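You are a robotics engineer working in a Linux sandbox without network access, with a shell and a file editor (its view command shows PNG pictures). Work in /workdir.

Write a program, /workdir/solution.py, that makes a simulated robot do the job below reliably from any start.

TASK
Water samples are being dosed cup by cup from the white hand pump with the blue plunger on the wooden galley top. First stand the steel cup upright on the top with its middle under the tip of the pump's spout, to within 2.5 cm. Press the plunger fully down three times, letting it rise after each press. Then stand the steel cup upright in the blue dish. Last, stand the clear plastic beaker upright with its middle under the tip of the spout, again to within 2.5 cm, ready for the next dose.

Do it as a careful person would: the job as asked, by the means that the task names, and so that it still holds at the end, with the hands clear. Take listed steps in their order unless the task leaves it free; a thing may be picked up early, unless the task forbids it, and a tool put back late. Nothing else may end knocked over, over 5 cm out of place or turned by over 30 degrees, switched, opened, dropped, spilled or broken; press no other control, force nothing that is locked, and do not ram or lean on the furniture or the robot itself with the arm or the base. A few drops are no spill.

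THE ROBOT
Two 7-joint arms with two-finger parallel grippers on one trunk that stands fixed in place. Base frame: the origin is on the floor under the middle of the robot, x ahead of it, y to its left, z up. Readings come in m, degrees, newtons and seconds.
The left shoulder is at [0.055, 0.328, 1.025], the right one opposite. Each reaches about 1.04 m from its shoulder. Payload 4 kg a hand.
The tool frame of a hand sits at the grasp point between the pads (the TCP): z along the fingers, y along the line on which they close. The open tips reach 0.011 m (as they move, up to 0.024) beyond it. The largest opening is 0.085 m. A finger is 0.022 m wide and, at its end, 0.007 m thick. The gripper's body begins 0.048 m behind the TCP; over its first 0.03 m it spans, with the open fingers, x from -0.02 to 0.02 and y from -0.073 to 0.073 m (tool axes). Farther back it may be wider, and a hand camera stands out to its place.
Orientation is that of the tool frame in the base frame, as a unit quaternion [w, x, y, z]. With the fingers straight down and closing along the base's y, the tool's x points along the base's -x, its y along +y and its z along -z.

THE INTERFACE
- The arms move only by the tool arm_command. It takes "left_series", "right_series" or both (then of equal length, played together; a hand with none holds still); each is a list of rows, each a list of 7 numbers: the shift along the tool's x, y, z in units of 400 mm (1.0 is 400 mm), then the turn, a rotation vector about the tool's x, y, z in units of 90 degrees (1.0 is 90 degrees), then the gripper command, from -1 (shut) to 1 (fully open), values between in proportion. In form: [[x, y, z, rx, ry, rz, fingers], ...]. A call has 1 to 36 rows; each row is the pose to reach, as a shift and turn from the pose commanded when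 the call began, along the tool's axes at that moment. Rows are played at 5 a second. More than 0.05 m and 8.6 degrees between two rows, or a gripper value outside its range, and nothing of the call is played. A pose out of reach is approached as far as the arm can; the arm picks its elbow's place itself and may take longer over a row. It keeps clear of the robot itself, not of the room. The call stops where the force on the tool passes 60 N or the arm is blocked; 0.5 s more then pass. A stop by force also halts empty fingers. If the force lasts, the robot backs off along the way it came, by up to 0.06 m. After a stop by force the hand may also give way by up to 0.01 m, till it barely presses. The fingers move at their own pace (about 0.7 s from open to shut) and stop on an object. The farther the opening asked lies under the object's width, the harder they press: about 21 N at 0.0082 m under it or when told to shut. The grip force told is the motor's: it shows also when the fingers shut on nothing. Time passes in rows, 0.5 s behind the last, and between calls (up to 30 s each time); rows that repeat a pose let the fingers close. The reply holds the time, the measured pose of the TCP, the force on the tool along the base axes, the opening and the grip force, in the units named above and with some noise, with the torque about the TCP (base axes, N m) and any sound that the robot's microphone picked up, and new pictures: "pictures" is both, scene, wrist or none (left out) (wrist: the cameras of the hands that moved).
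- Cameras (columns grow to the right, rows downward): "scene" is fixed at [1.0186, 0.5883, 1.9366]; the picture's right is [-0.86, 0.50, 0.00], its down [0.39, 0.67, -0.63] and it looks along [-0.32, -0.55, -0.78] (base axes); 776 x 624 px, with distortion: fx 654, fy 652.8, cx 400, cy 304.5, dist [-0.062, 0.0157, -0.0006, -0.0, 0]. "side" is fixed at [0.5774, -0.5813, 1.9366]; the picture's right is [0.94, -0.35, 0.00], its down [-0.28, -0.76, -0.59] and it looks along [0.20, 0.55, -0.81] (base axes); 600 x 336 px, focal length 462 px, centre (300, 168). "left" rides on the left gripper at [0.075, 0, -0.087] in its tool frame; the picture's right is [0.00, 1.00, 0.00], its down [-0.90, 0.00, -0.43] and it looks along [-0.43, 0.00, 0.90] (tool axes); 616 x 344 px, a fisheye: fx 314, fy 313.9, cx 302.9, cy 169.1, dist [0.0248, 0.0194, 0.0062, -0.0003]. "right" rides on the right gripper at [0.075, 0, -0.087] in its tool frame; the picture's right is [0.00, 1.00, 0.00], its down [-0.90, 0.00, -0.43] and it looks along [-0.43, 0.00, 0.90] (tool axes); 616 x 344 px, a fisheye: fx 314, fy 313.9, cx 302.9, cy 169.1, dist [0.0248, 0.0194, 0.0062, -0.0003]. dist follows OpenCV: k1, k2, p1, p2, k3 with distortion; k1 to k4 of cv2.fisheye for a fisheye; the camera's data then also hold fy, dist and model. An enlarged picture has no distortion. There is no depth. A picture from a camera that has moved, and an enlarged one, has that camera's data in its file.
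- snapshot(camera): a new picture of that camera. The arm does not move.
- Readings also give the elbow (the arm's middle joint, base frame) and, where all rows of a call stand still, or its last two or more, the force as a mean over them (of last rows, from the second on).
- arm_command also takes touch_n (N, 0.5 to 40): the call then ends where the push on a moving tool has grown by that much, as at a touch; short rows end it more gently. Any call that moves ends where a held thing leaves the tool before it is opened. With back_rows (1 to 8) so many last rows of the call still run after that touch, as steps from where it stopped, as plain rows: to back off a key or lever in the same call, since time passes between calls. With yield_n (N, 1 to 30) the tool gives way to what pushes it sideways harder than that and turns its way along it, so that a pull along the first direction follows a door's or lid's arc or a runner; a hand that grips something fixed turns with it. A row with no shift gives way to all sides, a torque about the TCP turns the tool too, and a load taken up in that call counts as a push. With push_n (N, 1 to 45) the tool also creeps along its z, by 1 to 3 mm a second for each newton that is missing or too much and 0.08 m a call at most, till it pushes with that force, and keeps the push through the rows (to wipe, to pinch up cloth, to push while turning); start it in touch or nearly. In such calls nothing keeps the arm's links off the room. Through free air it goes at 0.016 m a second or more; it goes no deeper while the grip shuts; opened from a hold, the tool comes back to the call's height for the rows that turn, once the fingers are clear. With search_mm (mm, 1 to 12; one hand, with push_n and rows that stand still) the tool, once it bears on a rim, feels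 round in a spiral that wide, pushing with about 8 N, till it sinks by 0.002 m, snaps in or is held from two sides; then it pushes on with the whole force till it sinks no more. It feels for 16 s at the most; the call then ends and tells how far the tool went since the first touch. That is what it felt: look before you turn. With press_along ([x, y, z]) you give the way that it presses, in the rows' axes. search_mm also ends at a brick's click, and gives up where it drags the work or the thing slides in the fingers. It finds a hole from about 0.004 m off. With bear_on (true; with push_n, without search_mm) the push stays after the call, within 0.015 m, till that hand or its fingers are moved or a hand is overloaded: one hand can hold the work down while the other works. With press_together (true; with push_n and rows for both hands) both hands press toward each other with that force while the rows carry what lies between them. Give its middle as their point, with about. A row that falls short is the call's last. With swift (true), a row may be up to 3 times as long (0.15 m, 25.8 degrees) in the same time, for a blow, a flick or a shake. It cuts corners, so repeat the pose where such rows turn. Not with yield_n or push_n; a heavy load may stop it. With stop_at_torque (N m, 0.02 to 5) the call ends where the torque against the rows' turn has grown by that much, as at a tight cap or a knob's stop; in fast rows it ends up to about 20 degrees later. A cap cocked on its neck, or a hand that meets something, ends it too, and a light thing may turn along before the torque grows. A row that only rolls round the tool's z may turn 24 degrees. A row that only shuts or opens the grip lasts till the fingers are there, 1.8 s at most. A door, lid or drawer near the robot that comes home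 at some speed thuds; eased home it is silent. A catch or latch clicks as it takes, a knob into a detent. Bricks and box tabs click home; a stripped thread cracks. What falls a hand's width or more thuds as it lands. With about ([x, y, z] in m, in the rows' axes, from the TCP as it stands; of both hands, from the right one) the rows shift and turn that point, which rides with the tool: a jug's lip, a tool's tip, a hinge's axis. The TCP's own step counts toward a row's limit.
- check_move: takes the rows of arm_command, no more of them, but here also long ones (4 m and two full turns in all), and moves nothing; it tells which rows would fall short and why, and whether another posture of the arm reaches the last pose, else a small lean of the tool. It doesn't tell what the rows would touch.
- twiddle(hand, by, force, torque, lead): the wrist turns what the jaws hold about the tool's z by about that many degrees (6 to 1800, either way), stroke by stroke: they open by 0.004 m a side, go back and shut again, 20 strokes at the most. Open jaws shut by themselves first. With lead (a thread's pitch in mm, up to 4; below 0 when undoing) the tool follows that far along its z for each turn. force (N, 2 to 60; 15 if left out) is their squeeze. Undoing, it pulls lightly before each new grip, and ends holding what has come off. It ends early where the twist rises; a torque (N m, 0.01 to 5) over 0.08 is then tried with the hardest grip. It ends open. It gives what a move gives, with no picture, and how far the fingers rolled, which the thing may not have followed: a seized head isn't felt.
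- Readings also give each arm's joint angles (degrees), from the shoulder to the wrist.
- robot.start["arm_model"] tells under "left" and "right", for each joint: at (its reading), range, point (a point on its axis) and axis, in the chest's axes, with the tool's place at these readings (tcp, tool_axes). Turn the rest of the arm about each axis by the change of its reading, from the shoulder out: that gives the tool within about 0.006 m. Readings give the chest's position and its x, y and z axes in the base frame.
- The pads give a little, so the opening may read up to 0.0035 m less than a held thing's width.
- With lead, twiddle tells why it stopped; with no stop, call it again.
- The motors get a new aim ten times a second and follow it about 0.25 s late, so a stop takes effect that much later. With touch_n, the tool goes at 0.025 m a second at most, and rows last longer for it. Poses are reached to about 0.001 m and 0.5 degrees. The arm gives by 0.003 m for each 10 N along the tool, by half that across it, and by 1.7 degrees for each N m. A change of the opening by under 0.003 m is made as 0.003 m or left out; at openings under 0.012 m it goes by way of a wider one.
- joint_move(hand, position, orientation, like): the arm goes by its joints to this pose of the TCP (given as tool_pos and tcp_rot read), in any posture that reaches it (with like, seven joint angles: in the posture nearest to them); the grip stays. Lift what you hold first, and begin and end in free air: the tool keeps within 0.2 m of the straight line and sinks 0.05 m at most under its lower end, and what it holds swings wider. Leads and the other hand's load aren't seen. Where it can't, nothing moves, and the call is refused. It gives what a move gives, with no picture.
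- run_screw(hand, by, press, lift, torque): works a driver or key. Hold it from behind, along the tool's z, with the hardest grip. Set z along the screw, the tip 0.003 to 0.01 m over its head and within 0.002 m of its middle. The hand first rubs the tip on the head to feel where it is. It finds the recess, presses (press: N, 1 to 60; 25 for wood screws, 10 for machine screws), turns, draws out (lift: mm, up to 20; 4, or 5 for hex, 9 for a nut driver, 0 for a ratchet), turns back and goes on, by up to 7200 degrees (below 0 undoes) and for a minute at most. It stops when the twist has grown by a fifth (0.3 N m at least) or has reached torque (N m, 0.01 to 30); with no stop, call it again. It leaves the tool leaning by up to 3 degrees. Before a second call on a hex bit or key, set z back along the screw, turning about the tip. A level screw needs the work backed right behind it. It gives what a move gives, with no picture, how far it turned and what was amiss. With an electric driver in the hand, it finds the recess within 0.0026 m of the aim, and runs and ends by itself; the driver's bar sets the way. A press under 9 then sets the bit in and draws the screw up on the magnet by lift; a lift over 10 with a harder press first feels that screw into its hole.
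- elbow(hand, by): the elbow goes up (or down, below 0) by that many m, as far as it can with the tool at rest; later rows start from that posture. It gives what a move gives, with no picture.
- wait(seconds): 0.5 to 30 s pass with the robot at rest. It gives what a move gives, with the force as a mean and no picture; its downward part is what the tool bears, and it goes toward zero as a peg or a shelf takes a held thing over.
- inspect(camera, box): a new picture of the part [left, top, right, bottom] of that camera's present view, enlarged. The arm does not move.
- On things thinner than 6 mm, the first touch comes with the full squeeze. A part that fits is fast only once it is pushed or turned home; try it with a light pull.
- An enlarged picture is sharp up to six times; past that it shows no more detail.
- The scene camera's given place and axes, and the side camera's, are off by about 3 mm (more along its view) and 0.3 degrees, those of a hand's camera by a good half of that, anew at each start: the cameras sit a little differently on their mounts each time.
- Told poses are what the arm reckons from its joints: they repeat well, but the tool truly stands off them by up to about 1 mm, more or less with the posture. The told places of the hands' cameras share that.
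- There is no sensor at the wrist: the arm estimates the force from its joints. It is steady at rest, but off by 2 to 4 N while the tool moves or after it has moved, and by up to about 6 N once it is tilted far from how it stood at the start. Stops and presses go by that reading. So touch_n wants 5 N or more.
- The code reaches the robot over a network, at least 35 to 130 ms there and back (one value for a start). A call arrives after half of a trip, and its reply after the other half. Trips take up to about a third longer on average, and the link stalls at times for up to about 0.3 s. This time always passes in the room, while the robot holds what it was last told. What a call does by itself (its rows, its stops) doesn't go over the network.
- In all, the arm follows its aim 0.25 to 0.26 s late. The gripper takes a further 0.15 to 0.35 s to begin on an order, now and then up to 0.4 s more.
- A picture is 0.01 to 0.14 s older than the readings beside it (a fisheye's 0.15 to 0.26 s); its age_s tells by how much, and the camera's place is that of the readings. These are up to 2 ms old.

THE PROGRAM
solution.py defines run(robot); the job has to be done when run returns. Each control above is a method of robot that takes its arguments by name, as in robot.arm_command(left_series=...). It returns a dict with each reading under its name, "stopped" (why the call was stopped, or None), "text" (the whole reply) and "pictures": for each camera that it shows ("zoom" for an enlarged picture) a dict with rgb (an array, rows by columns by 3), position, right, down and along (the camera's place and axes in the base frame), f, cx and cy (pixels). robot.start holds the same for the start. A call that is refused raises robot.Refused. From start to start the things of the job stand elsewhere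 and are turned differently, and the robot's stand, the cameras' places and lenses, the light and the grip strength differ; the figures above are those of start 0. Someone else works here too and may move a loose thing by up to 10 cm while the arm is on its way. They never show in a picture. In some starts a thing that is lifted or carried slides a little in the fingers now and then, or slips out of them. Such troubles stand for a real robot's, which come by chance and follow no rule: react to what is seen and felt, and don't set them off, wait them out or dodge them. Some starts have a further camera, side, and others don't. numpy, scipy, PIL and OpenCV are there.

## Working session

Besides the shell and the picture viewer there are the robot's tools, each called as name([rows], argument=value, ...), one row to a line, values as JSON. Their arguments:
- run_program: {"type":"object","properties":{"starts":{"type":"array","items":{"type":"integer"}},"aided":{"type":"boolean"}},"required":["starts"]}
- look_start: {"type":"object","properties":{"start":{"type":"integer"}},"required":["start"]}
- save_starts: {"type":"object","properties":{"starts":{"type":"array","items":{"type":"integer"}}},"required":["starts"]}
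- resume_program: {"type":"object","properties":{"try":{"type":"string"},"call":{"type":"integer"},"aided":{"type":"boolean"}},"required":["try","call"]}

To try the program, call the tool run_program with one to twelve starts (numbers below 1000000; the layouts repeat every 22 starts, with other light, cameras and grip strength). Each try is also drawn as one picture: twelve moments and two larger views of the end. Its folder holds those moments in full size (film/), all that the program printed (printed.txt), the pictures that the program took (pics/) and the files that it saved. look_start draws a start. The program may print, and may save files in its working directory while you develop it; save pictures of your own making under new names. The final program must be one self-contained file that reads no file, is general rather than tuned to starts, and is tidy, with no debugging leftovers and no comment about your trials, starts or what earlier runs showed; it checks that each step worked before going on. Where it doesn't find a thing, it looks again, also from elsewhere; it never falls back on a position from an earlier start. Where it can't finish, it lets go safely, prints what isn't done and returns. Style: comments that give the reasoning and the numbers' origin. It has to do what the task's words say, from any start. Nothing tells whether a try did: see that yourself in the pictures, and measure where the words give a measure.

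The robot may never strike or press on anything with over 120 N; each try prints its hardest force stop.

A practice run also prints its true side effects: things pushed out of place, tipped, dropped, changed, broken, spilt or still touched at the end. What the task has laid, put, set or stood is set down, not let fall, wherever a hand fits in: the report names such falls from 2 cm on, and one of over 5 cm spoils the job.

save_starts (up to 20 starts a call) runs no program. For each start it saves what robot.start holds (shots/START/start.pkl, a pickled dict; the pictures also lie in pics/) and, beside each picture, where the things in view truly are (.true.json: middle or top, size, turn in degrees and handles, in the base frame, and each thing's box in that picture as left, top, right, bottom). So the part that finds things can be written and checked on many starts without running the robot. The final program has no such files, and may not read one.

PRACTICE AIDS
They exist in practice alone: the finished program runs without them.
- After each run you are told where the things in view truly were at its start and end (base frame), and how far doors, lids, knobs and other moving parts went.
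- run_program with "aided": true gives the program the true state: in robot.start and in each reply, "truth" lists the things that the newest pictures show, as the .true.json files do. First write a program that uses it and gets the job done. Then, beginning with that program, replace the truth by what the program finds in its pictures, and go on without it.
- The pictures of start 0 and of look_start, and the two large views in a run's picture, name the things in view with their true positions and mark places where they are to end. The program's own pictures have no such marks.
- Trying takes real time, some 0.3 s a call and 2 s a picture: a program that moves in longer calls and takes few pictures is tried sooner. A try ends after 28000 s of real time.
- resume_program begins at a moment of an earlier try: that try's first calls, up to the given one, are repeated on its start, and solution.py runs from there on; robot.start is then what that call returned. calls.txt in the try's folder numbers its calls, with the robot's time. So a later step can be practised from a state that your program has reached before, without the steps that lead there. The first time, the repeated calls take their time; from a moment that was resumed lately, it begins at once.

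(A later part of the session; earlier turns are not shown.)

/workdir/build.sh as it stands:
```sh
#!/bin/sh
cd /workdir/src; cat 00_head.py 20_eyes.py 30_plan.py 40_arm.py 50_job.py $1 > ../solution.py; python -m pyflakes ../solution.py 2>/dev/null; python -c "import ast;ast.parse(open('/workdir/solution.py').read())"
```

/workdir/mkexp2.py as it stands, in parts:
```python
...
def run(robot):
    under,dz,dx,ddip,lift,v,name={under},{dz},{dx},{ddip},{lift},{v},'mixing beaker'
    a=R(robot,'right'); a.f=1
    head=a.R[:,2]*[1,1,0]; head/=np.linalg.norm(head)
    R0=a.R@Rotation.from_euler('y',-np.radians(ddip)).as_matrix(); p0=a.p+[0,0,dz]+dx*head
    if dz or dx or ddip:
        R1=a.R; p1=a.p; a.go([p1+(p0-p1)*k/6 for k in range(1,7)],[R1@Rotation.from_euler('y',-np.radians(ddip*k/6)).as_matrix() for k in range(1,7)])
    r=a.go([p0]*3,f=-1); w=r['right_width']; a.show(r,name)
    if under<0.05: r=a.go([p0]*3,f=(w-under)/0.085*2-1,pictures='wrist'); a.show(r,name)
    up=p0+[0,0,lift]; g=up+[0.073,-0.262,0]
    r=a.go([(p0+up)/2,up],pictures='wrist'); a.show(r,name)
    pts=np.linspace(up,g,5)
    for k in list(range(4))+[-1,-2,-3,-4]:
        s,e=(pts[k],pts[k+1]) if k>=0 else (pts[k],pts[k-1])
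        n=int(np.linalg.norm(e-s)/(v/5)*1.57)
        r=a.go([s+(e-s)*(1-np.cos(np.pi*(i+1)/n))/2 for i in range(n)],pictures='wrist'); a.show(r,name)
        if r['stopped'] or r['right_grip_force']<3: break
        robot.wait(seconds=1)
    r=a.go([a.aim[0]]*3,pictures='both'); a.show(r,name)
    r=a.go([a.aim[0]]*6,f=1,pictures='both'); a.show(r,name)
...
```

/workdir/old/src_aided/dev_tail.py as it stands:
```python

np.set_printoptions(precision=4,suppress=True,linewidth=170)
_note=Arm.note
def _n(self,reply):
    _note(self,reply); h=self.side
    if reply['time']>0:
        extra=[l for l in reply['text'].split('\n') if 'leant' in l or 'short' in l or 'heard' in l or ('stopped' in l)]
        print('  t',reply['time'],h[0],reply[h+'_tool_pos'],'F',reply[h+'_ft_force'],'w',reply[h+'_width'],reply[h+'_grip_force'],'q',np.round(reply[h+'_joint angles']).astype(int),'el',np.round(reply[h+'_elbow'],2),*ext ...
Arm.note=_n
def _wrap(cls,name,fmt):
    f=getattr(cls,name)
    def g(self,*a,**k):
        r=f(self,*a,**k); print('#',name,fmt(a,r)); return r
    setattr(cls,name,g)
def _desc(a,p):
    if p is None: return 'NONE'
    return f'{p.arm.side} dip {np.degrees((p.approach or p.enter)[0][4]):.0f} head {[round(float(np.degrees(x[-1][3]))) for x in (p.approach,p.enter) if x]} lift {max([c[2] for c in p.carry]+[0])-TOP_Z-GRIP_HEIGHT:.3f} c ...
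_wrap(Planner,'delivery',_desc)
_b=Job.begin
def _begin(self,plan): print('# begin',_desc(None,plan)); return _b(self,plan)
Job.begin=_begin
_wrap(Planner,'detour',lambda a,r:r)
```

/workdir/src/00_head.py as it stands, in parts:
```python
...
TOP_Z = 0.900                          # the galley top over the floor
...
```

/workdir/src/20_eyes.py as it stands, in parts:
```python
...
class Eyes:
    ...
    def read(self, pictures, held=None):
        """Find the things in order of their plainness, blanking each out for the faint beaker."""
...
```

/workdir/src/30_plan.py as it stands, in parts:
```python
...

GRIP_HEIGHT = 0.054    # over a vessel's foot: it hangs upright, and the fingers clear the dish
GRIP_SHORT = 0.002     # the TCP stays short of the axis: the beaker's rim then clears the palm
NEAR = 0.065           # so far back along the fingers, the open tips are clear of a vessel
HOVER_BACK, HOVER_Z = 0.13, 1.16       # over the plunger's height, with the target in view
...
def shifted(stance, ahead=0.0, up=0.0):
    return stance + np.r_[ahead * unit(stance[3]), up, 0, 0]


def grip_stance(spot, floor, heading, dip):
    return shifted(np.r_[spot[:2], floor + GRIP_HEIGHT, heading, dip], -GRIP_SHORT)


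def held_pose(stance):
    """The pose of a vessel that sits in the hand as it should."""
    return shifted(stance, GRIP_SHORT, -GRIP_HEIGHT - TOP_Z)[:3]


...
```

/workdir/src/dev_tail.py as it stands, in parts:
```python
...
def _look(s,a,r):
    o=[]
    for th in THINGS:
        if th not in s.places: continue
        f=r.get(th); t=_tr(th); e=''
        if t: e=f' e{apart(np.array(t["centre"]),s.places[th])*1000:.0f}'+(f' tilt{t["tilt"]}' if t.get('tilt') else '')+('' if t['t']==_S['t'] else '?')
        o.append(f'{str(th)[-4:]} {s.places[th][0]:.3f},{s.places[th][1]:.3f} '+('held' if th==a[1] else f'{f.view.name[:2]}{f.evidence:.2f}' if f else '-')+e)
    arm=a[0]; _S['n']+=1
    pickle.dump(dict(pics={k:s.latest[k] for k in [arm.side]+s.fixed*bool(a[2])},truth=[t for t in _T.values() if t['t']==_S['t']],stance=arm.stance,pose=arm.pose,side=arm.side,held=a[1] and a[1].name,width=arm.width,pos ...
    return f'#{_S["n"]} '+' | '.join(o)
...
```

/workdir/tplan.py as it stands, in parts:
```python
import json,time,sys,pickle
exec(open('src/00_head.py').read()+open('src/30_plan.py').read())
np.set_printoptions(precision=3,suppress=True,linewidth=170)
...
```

resume_program(try="runs/016_start129", call=225, aided=true)

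```text
start 129: the program ran to its end; ended at 276 s after 6 calls; force stops 0; side effects: none; picture: runs/018_start129/film.png
truly, at the start (base frame, m): steel cup middle [0.665, -0.017, 0.94], turned -91.0 degrees; galley top top [0.78, 0.02, 0.9], turned -90.0 degrees; galley pump plunger middle [0.96, -0.3, 1.084], slid to -0.0 (shut 0.0, open 0.03); weighing dish middle [0.844, 0.204, 0.917], turned -38.0 degrees; mixing beaker middle [0.784, -0.037, 0.938], turned -102.0 degrees; filter cleaning crank middle [0.443, -0.568, 1.125], turned to 0.0 degrees (shut 0.0, open 360.0)
truly, at the end (base frame, m): steel cup middle [0.85, 0.205, 0.944], turned -114.0 degrees; galley top top [0.78, 0.02, 0.9], turned -90.0 degrees; galley pump plunger middle [0.96, -0.3, 1.084], slid to -0.0 (shut 0.0, open 0.03); weighing dish middle [0.844, 0.204, 0.917], turned -38.0 degrees; mixing beaker middle [0.803, -0.102, 0.938], turned -100.0 degrees; wax tin middle [1.17, -0.09, 0.874], turned -90.0 degrees; cross screwdriver middle [0.776, -0.514, 0.955], turned -176.0 degrees; glue dish middle [1.17, -0.29, 0.872], turned -90.0 degrees; cutlery drawer middle [0.72, 0.21, 0.687], slid to 0.0 (shut 0.0, open 0.32)
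truly, parts that move: galley pump plunger slides from 0 (shut) to 30 (open) mm: -0 at the start, -0 to -0 on the way, -0 at the end; filter cleaning crank turns from 0 (shut) to 360 (open) degrees: 0 at the start, 0 to 0 on the way, 0 at the end; cutlery drawer slides from 0 (shut) to 320 (open) mm: 0 at the start, 0 to 0 on the way, 0 at the end
t 267.6 [0.78, -0.039, 0.9547] w 0.0767 32.7 F [-2.5, -1.0, 1.4] [([0.784, -0.037, 0.938], 0, -101.0)] None None
t 269.4 [0.7801, -0.0388, 0.9549] w 0.0767 1.7 F [-2.4, -0.8, 1.4] [([0.784, -0.037, 0.938], 0, -101.0)] None None
t 270.4 [0.7799, -0.0392, 0.9662] w 0.0767 1.4 F [-2.3, -1.0, 1.3] [([0.784, -0.037, 0.949], 0, -101.0)] None None
t 272.6 [0.7985, -0.1047, 0.9665] w 0.0767 1.3 F [-1.9, 0.1, 0.4] [([0.803, -0.103, 0.949], 0, -101.0)] None None
t 273.8 [0.7983, -0.1045, 0.9663] w 0.0767 0.9 F [-1.9, 0.2, 0.4] [([0.803, -0.102, 0.949], 0, -101.0)] None None
t 275.9 [0.7983, -0.1045, 0.9664] w 0.0851 0.0 F [-1.9, 0.2, 0.6] [([0.803, -0.102, 0.938], 0, -100.0)] None None
```

```bash
cd /workdir; sed -i "s/ or r\['right_grip_force'\]<3//" mkexp2.py; python mkexp2.py 0.0005 0 0 0 0.012 0.06
```

```text
(no output)
```

resume_program(try="runs/016_start129", call=225, aided=true)

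```text
start 129: the program ran to its end; ended at 306 s after 21 calls; force stops 0; side effects: none; picture: runs/019_start129/film.png
truly, at the start (base frame, m): steel cup middle [0.665, -0.017, 0.94], turned -91.0 degrees; galley top top [0.78, 0.02, 0.9], turned -90.0 degrees; galley pump plunger middle [0.96, -0.3, 1.084], slid to -0.0 (shut 0.0, open 0.03); weighing dish middle [0.844, 0.204, 0.917], turned -38.0 degrees; mixing beaker middle [0.784, -0.037, 0.938], turned -102.0 degrees; filter cleaning crank middle [0.443, -0.568, 1.125], turned to 0.0 degrees (shut 0.0, open 360.0)
truly, at the end (base frame, m): steel cup middle [0.85, 0.205, 0.944], turned -114.0 degrees; galley top top [0.78, 0.02, 0.9], turned -90.0 degrees; galley pump plunger middle [0.96, -0.3, 1.084], slid to -0.0 (shut 0.0, open 0.03); weighing dish middle [0.844, 0.204, 0.917], turned -38.0 degrees; mixing beaker middle [0.786, -0.034, 0.938], turned -108.0 degrees; cutlery drawer middle [0.72, 0.21, 0.687], slid to 0.0 (shut 0.0, open 0.32); wax tin middle [1.17, -0.09, 0.874], turned -90.0 degrees
truly, parts that move: galley pump plunger slides from 0 (shut) to 30 (open) mm: -0 at the start, -0 to -0 on the way, -0 at the end; filter cleaning crank turns from 0 (shut) to 360 (open) degrees: 0 at the start, 0 to 0 on the way, 0 at the end; cutlery drawer slides from 0 (shut) to 320 (open) mm: 0 at the start, 0 to 0 on the way, 0 at the end
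t 267.6 [0.78, -0.039, 0.9547] w 0.0767 32.7 F [-2.5, -1.0, 1.4] [([0.784, -0.037, 0.938], 0, -101.0)] None None
t 269.4 [0.7801, -0.0388, 0.9549] w 0.0767 1.7 F [-2.4, -0.8, 1.4] [([0.784, -0.037, 0.938], 0, -101.0)] None None
t 270.4 [0.7799, -0.0392, 0.9663] w 0.0767 1.4 F [-2.4, -0.9, 1.3] [([0.784, -0.037, 0.949], 0, -101.0)] None None
t 272.6 [0.7985, -0.1047, 0.9665] w 0.0767 1.3 F [-1.9, 0.1, 0.4] [([0.803, -0.103, 0.949], 0, -101.0)] None None
t 276.4 [0.8166, -0.1702, 0.9662] w 0.0767 0.7 F [-3.6, -0.5, 0.8] [([0.821, -0.168, 0.949], 0, -101.0)] None None
t 280.2 [0.8348, -0.2361, 0.9664] w 0.0767 1.4 F [-3.1, -1.3, 0.7] [([0.839, -0.234, 0.949], 0, -101.0)] None None
t 284.1 [0.8524, -0.3017, 0.9664] w 0.0767 1.2 F [-2.6, 0.2, 1.9] [([0.856, -0.3, 0.949], 0, -101.0)] None None
t 287.9 [0.8349, -0.2354, 0.9666] w 0.0767 0.7 F [-3.1, -1.0, 0.0] [([0.839, -0.233, 0.949], 0, -101.0)] None None
t 292.5 [0.817, -0.1713, 0.9663] w 0.0767 0.9 F [-1.8, -0.5, -0.5] [([0.821, -0.169, 0.949], 0, -101.0)] None None
t 296.3 [0.7989, -0.1053, 0.9662] w 0.0767 0.7 F [-3.3, -0.9, 1.1] [([0.803, -0.103, 0.949], 0, -101.0)] None None
t 300.1 [0.7805, -0.0401, 0.967] w 0.0767 1.6 F [-2.3, -0.7, 0.4] [([0.785, -0.038, 0.95], 0, -101.0)] None None
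t 303.7 [0.7802, -0.0391, 0.9669] w 0.0767 1.1 F [-2.2, -1.0, 0.4] [([0.784, -0.037, 0.95], 0, -101.0)] None None
t 305.8 [0.7802, -0.0392, 0.967] w 0.0851 0.1 F [-2.3, -0.9, 0.7] [([0.786, -0.034, 0.938], 0, -108.0)] None None
```

```bash
cd /workdir; python mkexp2.py 0.004 0.014 0 0 0.012 0.06
```

```text
(no output)
```

resume_program(try="runs/016_start129", call=225, aided=true)

```text
start 129: the program ran to its end; ended at 307 s after 22 calls; force stops 0; side effects: none; picture: runs/020_start129/film.png
truly, at the start (base frame, m): steel cup middle [0.665, -0.017, 0.94], turned -91.0 degrees; galley top top [0.78, 0.02, 0.9], turned -90.0 degrees; galley pump plunger middle [0.96, -0.3, 1.084], slid to -0.0 (shut 0.0, open 0.03); weighing dish middle [0.844, 0.204, 0.917], turned -38.0 degrees; mixing beaker middle [0.784, -0.037, 0.938], turned -102.0 degrees; filter cleaning crank middle [0.443, -0.568, 1.125], turned to 0.0 degrees (shut 0.0, open 360.0)
truly, at the end (base frame, m): steel cup middle [0.85, 0.205, 0.944], turned -114.0 degrees; galley top top [0.78, 0.02, 0.9], turned -90.0 degrees; galley pump plunger middle [0.96, -0.3, 1.084], slid to -0.0 (shut 0.0, open 0.03); weighing dish middle [0.844, 0.204, 0.917], turned -38.0 degrees; mixing beaker middle [0.782, -0.038, 0.938], turned -96.0 degrees; cutlery drawer middle [0.72, 0.21, 0.687], slid to 0.0 (shut 0.0, open 0.32); wax tin middle [1.17, -0.09, 0.874], turned -90.0 degrees
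truly, parts that move: galley pump plunger slides from 0 (shut) to 30 (open) mm: -0 at the start, -0 to -0 on the way, -0 at the end; filter cleaning crank turns from 0 (shut) to 360 (open) degrees: 0 at the start, 0 to 0 on the way, 0 at the end; cutlery drawer slides from 0 (shut) to 320 (open) mm: 0 at the start, 0 to 0 on the way, 0 at the end
t 269.4 [0.7798, -0.039, 0.9683] w 0.0787 32.8 F [-2.1, -0.5, 1.2] [([0.784, -0.036, 0.938], 0, -101.0)] None None
t 270.7 [0.7798, -0.0391, 0.9683] w 0.0787 20.6 F [-2.1, -0.4, 1.2] [([0.784, -0.036, 0.938], 0, -101.0)] None None
t 271.7 [0.7804, -0.0394, 0.9808] w 0.0787 20.5 F [-2.8, -0.9, 1.1] [([0.785, -0.037, 0.95], 0, -101.0)] None None
t 273.9 [0.7985, -0.1052, 0.9805] w 0.0787 21.4 F [-2.6, -0.1, 2.3] [([0.803, -0.102, 0.95], 0, -101.0)] None None
t 277.7 [0.8162, -0.1704, 0.9801] w 0.0787 20.4 F [-2.2, -0.4, 0.3] [([0.821, -0.168, 0.949], 0, -101.0)] None None
t 281.6 [0.8345, -0.2363, 0.9802] w 0.0787 21.0 F [-3.5, -0.3, 1.8] [([0.839, -0.234, 0.949], 0, -101.0)] None None
t 285.4 [0.8524, -0.3013, 0.9805] w 0.0787 20.2 F [-3.3, 0.4, 0.4] [([0.857, -0.299, 0.95], 0, -101.0)] None None
t 290.0 [0.834, -0.2359, 0.9807] w 0.0781 18.4 F [-2.3, -0.7, 1.4] [([0.838, -0.233, 0.938], 0, -95.0)] None None
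t 293.8 [0.8157, -0.1703, 0.9809] w 0.0781 18.3 F [-2.7, -1.3, 0.3] [([0.82, -0.168, 0.938], 0, -95.0)] None None
t 297.6 [0.798, -0.1043, 0.9807] w 0.0781 19.1 F [-1.7, -0.3, 2.3] [([0.802, -0.102, 0.938], 0, -95.0)] None None
t 301.4 [0.7801, -0.0387, 0.9807] w 0.0781 18.2 F [-2.4, -0.8, 1.2] [([0.782, -0.038, 0.938], 0, -96.0)] None None
t 304.3 [0.7803, -0.0392, 0.9805] w 0.0781 18.2 F [-2.3, -0.8, 1.2] [([0.782, -0.038, 0.938], 0, -96.0)] None None
t 306.5 [0.7802, -0.0392, 0.9805] w 0.0851 0.1 F [-2.3, -0.7, 1.5] [([0.782, -0.038, 0.938], 0, -96.0)] None None
```

```bash
cd /workdir; python - <<'E'
s=open('src/30_plan.py').read()
def rep(a,b):
    global s
    assert s.count(a)==1,(s.count(a),a); s=s.replace(a,b)
rep('''GRIP_HEIGHT = 0.054    # over a vessel's foot: it hangs upright, and the fingers clear the dish
GRIP_SHORT = 0.002     # the TCP stays short of the axis: the beaker's rim then clears the palm
''','''# The pads, 0.025 high when dipped, cover the rim of either vessel. Squeezed on its sloping wall, a
# slipping vessel would be shot forward; held by the rim, it hangs upright and can only sink.
GRIP_HEIGHT = 0.072
''')
rep('''    return shifted(np.r_[spot[:2], floor + GRIP_HEIGHT, heading, dip], -GRIP_SHORT)''','''    return np.r_[spot[:2], floor + GRIP_HEIGHT, heading, dip]''')
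rep('''shifted(stance, GRIP_SHORT, -GRIP_HEIGHT - TOP_Z)[:3]''','''shifted(stance, up=-GRIP_HEIGHT - TOP_Z)[:3]''')
open('src/30_plan.py','w').write(s)
s=open('src/dev_tail.py').read()
rep('''if t.get('tilt') else '')''','''if t.get('tilt') else '')+(f' dz{(t["centre"][2]-th.height/2-arm_.stance[2]+GRIP_HEIGHT)*1000:.0f}' if th==a[1] else '')''')
rep('''    o=[]
''','''    o=[]; arm_=a[0]
''')
open('src/dev_tail.py','w').write(s)
E
grep -n GRIP_SHORT src/*.py; ./build.sh dev_tail.py; export OMP_NUM_THREADS=1; python tplan.py 0 1 2 3 4 5 6 7 8 9 10 > /tmp/p1.txt 2>&1 & python tplan.py 11 12 13 14 15 16 17 18 19 20 21 > /tmp/p2.txt 2>&1; wait; cat /tmp/p1.txt /tmp/p2.txt | grep -v press | sed 's/ q \[.*//' | cut -c1-150
```

```text
start 0
   steel cup right dip 30 head 26->6 lifts [0.012, 0.012, 0.012, -0.0] len 0.34 cost 2.04
   steel cup right dip 30 head -4->52 lifts [0.012, 0.012, 0.012, 0.053, 0.053, 0.004] len 0.53 cost 4.12
   clear beaker right dip 30 head 55->6 lifts [0.012, 0.012, 0.012, -0.0] len 0.41 cost 1.87
start 1
   steel cup right dip 30 head -53->-76 lifts [0.012, 0.012, 0.012, -0.0] len 0.23 cost 1.64
   steel cup right dip 30 head -76->-0 lifts [0.012, 0.012, 0.053, 0.053, 0.004] len 0.65 cost 4.04
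   clear beaker right dip 30 head -101->-76 lifts [0.012, 0.012, 0.012, -0.0] len 0.20 cost 1.48
start 2
   steel cup left dip 30 head -12->5 lifts [0.012, 0.012, 0.012, -0.0] len 0.18 cost 1.19
   steel cup left dip 30 head 5->11 lifts [0.012, 0.012, 0.012, 0.053, 0.053, 0.004] len 0.38 cost 3.32
   clear beaker left dip 30 head 9->5 lifts [0.012, 0.012, 0.012, -0.0] len 0.22 cost 0.93
start 3
   steel cup right dip 30 head 44->2 lifts [0.012, 0.012, 0.012, -0.0] len 0.32 cost 1.80
   steel cup right dip 30 head -8->49 lifts [0.012, 0.012, 0.012, 0.053, 0.053, 0.004] len 0.58 cost 3.80
   clear beaker right dip 30 head 11->2 lifts [0.012, 0.012, 0.012, -0.0] len 0.33 cost 1.29
start 4
   steel cup right dip 30 head 13->2 lifts [0.012, 0.012, 0.012, -0.0] len 0.37 cost 1.64
   steel cup right dip 30 head -8->37 lifts [0.012, 0.012, 0.012, 0.053, 0.053, 0.004] len 0.57 cost 3.72
   clear beaker right dip 30 head 0->-18 lifts [0.012, 0.012, 0.012, -0.0] len 0.30 cost 1.45
start 5
   steel cup right dip 42 head 39->2 lifts [0.012, 0.012, 0.012, -0.0] len 0.36 cost 2.39
   steel cup right dip 42 head 2->19 lifts [0.012, 0.012, 0.053, 0.053, 0.053, 0.012, 0.012, 0.053, 0.053, 0.004] len 0.31 cost 4.21
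   clear beaker right dip 30 head -18->-18 lifts [0.012, 0.012, 0.012, -0.0] len 0.11 cost 0.91
start 6
   steel cup right dip 42 head 31->2 lifts [0.012, 0.012, 0.012, -0.0] len 0.32 cost 2.49
   detour (Vessel(name='clear beaker', foot=0.03, rim=0.04, height=0.075), Goal(kind='galley top', spot=array([ 0.63, -0.28]))) 1.7s
      right dip 30 head -19->-15 lifts [0.012, 0.012, 0.012, -0.0] len 0.12 cost 0.84
   steel cup right dip 30 head -8->25 lifts [0.012, 0.012, 0.012, 0.053, 0.053, 0.004] len 0.45 cost 3.46
   clear beaker right dip 30 head -15->-18 lifts [0.012, 0.012, 0.012, -0.0] len 0.23 cost 1.23
start 7
   steel cup right dip 30 head 14->-8 lifts [0.012, 0.012, 0.012, -0.0] len 0.33 cost 1.89
   steel cup right dip 30 head -8->32 lifts [0.012, 0.012, 0.012, 0.053, 0.053, 0.004] len 0.62 cost 4.10
   clear beaker right dip 30 head 10->2 lifts [0.012, 0.012, 0.012, -0.0] len 0.32 cost 1.33
start 8
   steel cup right dip 30 head 51->2 lifts [0.012, 0.012, 0.012, -0.0] len 0.46 cost 2.01
   steel cup right dip 30 head -8->47 lifts [0.012, 0.012, 0.012, 0.053, 0.053, 0.004] len 0.68 cost 4.11
   clear beaker right dip 30 head -5->-8 lifts [0.012, 0.012, 0.012, -0.0] len 0.18 cost 1.07
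start 9
   steel cup left dip 30 head -28->-15 lifts [0.012, 0.012, 0.012, -0.0] len 0.36 cost 2.10
   steel cup left dip 30 head -15->34 lifts [0.012, 0.012, 0.053, 0.053, 0.004] len 0.61 cost 3.69
   clear beaker left dip 30 head -0->5 lifts [0.012, 0.012, 0.012, -0.0] len 0.16 cost 1.00
start 10
   steel cup left dip 30 head 48->5 lifts [0.012, 0.012, 0.012, -0.0] len 0.35 cost 1.76
   steel cup left dip 30 head 5->53 lifts [0.012, 0.012, 0.012, 0.053, 0.053, 0.004] len 0.56 cost 3.84
   clear beaker left dip 30 head 15->5 lifts [0.012, 0.012, 0.012, -0.0] len 0.25 cost 1.51
start 11
   steel cup right dip 30 head -8->-18 lifts [0.012, 0.012, 0.053, 0.053, 0.012, 0.012, 0.012, -0.0] len 0.40 cost 3.62
   steel cup right dip 30 head -8->35 lifts [0.012, 0.012, 0.012, 0.053, 0.053, 0.004] len 0.34 cost 3.20
   clear beaker right dip 30 head 2->-18 lifts [0.012, 0.012, 0.012, -0.0] len 0.33 cost 1.78
start 12
   steel cup right dip 30 head -46->-76 lifts [0.012, 0.012, 0.012, -0.0] len 0.37 cost 2.13
   steel cup right dip 30 head -66->2 lifts [0.012, 0.012, 0.012, 0.053, 0.053, 0.004] len 0.64 cost 3.71
   clear beaker right dip 30 head -24->-56 lifts [0.012, 0.012, 0.012, -0.0] len 0.39 cost 1.66
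start 13
   steel cup right dip 30 head 29->-18 lifts [0.012, 0.012, 0.012, -0.0] len 0.40 cost 2.53
   steel cup right dip 30 head -18->40 lifts [0.012, 0.012, 0.012, 0.053, 0.053, 0.004] len 0.56 cost 4.22
   clear beaker right dip 30 head 28->2 lifts [0.012, 0.012, 0.012, -0.0] len 0.24 cost 1.19
start 14
   steel cup right dip 42 head -2->-8 lifts [0.012, 0.012, 0.012, -0.0] len 0.36 cost 2.61
   steel cup right dip 30 head -8->36 lifts [0.012, 0.012, 0.012, 0.053, 0.053, 0.004] len 0.54 cost 6.19
   clear beaker right dip 30 head -16->-18 lifts [0.012, 0.012, 0.012, -0.0] len 0.13 cost 0.95
start 15
   steel cup right dip 30 head -16->-28 lifts [0.012, 0.012, 0.012, -0.0] len 0.21 cost 1.49
   steel cup right dip 30 head -8->22 lifts [0.012, 0.012, 0.012, 0.053, 0.053, 0.004] len 0.54 cost 3.64
   clear beaker right dip 30 head -26->-18 lifts [0.012, 0.012, 0.012, -0.0] len 0.27 cost 1.33
start 16
   steel cup right dip 30 head 22->-18 lifts [0.012, 0.012, 0.012, -0.0] len 0.58 cost 2.32
   steel cup right dip 30 head -8->31 lifts [0.012, 0.012, 0.012, 0.053, 0.053, 0.004] len 0.59 cost 3.84
   clear beaker right dip 30 head 3->2 lifts [0.012, 0.012, 0.012, -0.0] len 0.19 cost 1.16
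start 17
   steel cup right dip 30 head 45->2 lifts [0.012, 0.012, 0.012, -0.0] len 0.35 cost 2.65
   steel cup right dip 30 head 2->42 lifts [0.012, 0.012, 0.012, 0.053, 0.053, 0.004] len 0.45 cost 4.88
   clear beaker right dip 30 head -11->-8 lifts [0.012, 0.012, 0.012, -0.0] len 0.16 cost 1.01
start 18
   steel cup right dip 30 head 7->-8 lifts [0.012, 0.012, 0.012, -0.0] len 0.23 cost 1.62
   steel cup right dip 30 head -8->26 lifts [0.012, 0.012, 0.012, 0.053, 0.053, 0.004] len 0.44 cost 3.30
   clear beaker right dip 30 head -27->-18 lifts [0.012, 0.012, 0.012, -0.0] len 0.28 cost 1.40
start 19
   steel cup right dip 30 head 47->2 lifts [0.012, 0.012, 0.012, -0.0] len 0.38 cost 1.53
   steel cup right dip 30 head -8->24 lifts [0.012, 0.012, 0.012, 0.053, 0.053, 0.012, 0.012, 0.053, 0.053, 0.004] len 0.64 cost 5.06
   clear beaker right dip 30 head 12->-8 lifts [0.012, 0.012, 0.012, -0.0] len 0.30 cost 1.29
start 20
   steel cup right dip 30 head 10->-18 lifts [0.012, 0.012, 0.012, -0.0] len 0.29 cost 1.56
   steel cup right dip 20 head 2->41 lifts [0.012, 0.012, 0.012, 0.115, 0.115, 0.053, 0.053, 0.012, 0.012, 0.053, 0.053, 0.004] len 0.66 cost 6.90
   clear beaker right dip 30 head 24->2 lifts [0.012, 0.012, 0.012, -0.0] len 0.21 cost 1.13
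start 21
   steel cup right dip 30 head -51->-28 lifts [0.012, 0.012, 0.012, -0.0] len 0.24 cost 1.97
   steel cup right dip 30 head -8->30 lifts [0.012, 0.012, 0.012, 0.053, 0.053, 0.004] len 0.51 cost 3.61
   clear beaker right dip 30 head -21->-18 lifts [0.012, 0.012, 0.012, -0.0] len 0.20 cost 1.01
```

```bash
cd /workdir; cat build.sh; wc -l src/*.py; cat src/00_head.py
```

```text
#!/bin/sh
cd /workdir/src; cat 00_head.py 20_eyes.py 30_plan.py 40_arm.py 50_job.py $1 > ../solution.py; python -m pyflakes ../solution.py 2>/dev/null; python -c "import ast;ast.parse(open('/workdir/solution.py').read())"
  126 src/00_head.py
  465 src/20_eyes.py
  485 src/30_plan.py
  114 src/40_arm.py
  315 src/50_job.py
   24 src/aided_eyes.py
   64 src/dev_tail.py
 1593 total
"""Dose a steel cup at the galley pump, stand it in the dish, and put the beaker under the spout.

Things are found by fitting their known outlines to the pictures. The spout leaves no room for a
hand above a vessel, so both are taken from the side, with the fingers dipped and the hand's camera
on top. Every move is first played through on a model of the arm, the hand and what is on the top.

Lengths are in m, angles in radians. A "stance" of the hand is [x, y, z, heading, dip]. A thing's
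"pose" is [x, y, turn]; a vessel has no turn, and its third number is its lift over the top.
"""
import contextlib
import itertools
from dataclasses import dataclass

import cv2
import numpy as np
from scipy.spatial.transform import Rotation

# Sizes of the furniture and the things, measured in close and enlarged pictures.
TOP_Z = 0.900                          # the galley top over the floor
TOP_HALF = np.array([0.39, 0.24])      # half its length and depth
CAP_R, CAP_Z, CAP_THICK = 0.022, 1.095, 0.014      # the plunger's blue cap, raised
STROKE = 0.030                         # the plunger's travel
BARREL_R, BARREL_Z = 0.020, 1.035
PLATE_HALF, PLATE_Z = 0.035, 0.906     # the pump's square foot
SPOUT_R = 0.0065
SPOUT = np.array([[0.020, 1.020], [0.082, 1.032], [0.093, 1.025], [0.100, 1.011]])  # (out, z)
DISH_HALF, DISH_Z = np.array([0.06, 0.08]), 0.935
DISH_TAPER, DISH_FLOOR = 0.005, 0.004  # how far its walls lean out, and its floor's thickness


@dataclass(frozen=True)
class Vessel:
    """A slightly conical cup: the radii of its foot and rim, and its height."""
    name: str
    foot: float
    rim: float
    height: float

    def __str__(self):
        return self.name


CUP = Vessel("steel cup", 0.030, 0.036, 0.080)
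BEAKER = Vessel("clear beaker", 0.030, 0.040, 0.075)
DISH, PUMP, CAP, TOP = "blue dish", "pump", "plunger", "galley top"
THINGS = (PUMP, DISH, CUP, BEAKER)     # from the plainest to the faintest


class Upset(Exception):
    """A step didn't go as planned; the hand is to be cleared and the step planned anew."""


class Moved(Exception):
    """Things aren't where the plan has them; it's to be made anew."""


class GiveUp(Exception):
    """The job can't be carried on safely."""


# ------------------------------------------------------------------------------------ geometry

CIRCLE = np.linspace(0, 2 * np.pi, 24, endpoint=False)


def unit(angle):
    return np.stack([np.cos(angle), np.sin(angle)], -1)


def bearing(vector):
    return np.arctan2(vector[1], vector[0])


def wrap(angle):
    return (angle + np.pi) % (2 * np.pi) - np.pi


def length(vectors):
    return np.linalg.norm(vectors, axis=-1)


def apart(a, b):
    """The distance between two poses or points, seen from above."""
    return length(a[..., :2] - b[..., :2])


def grid(*axes):
    return np.stack(np.meshgrid(*axes, indexing="ij"), -1).reshape(-1, len(axes))


def lifted(flat, z):
    return np.concatenate([flat, np.broadcast_to(z, flat.shape[:-1])[..., None]], -1)


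def to_local(points, pose):
    """The x and y of points in the frame of a pose."""
    return (points[..., :2] - pose[:2]) @ unit(np.array([pose[2], pose[2] + np.pi / 2])).T


def to_base(local, poses):
    """Points given by x and y in the frames of many poses, in one row for each pose."""
    ahead, left = unit(poses[:, 2:3]), unit(poses[:, 2:3] + np.pi / 2)
    return poses[:, None, :2] + local[..., :1] * ahead + local[..., 1:2] * left


def within(points, pose, half):
    """Whether points lie over a rectangle of these half sizes."""
    return (abs(to_local(points, pose)) <= half).all(-1)


def ring(poses, radius, z, angles=CIRCLE):
    return lifted(poses[:, None, :2] + radius * unit(angles), z)


def spout_tip(pump):
    return pump[:2] + SPOUT[-1, 0] * unit(pump[2])


def floor_at(spots, places):
    """The lift of a vessel that stands at these spots: on the top, or on the dish's floor."""
    return DISH_FLOOR * (DISH in places and within(spots, places[DISH], DISH_HALF))


def change(thing, pose, other):
    """How far a thing's outline differs between two poses."""
    return apart(pose, other) + (thing == DISH) * DISH_HALF[1] * abs(np.sin(pose[2] - other[2]))
```

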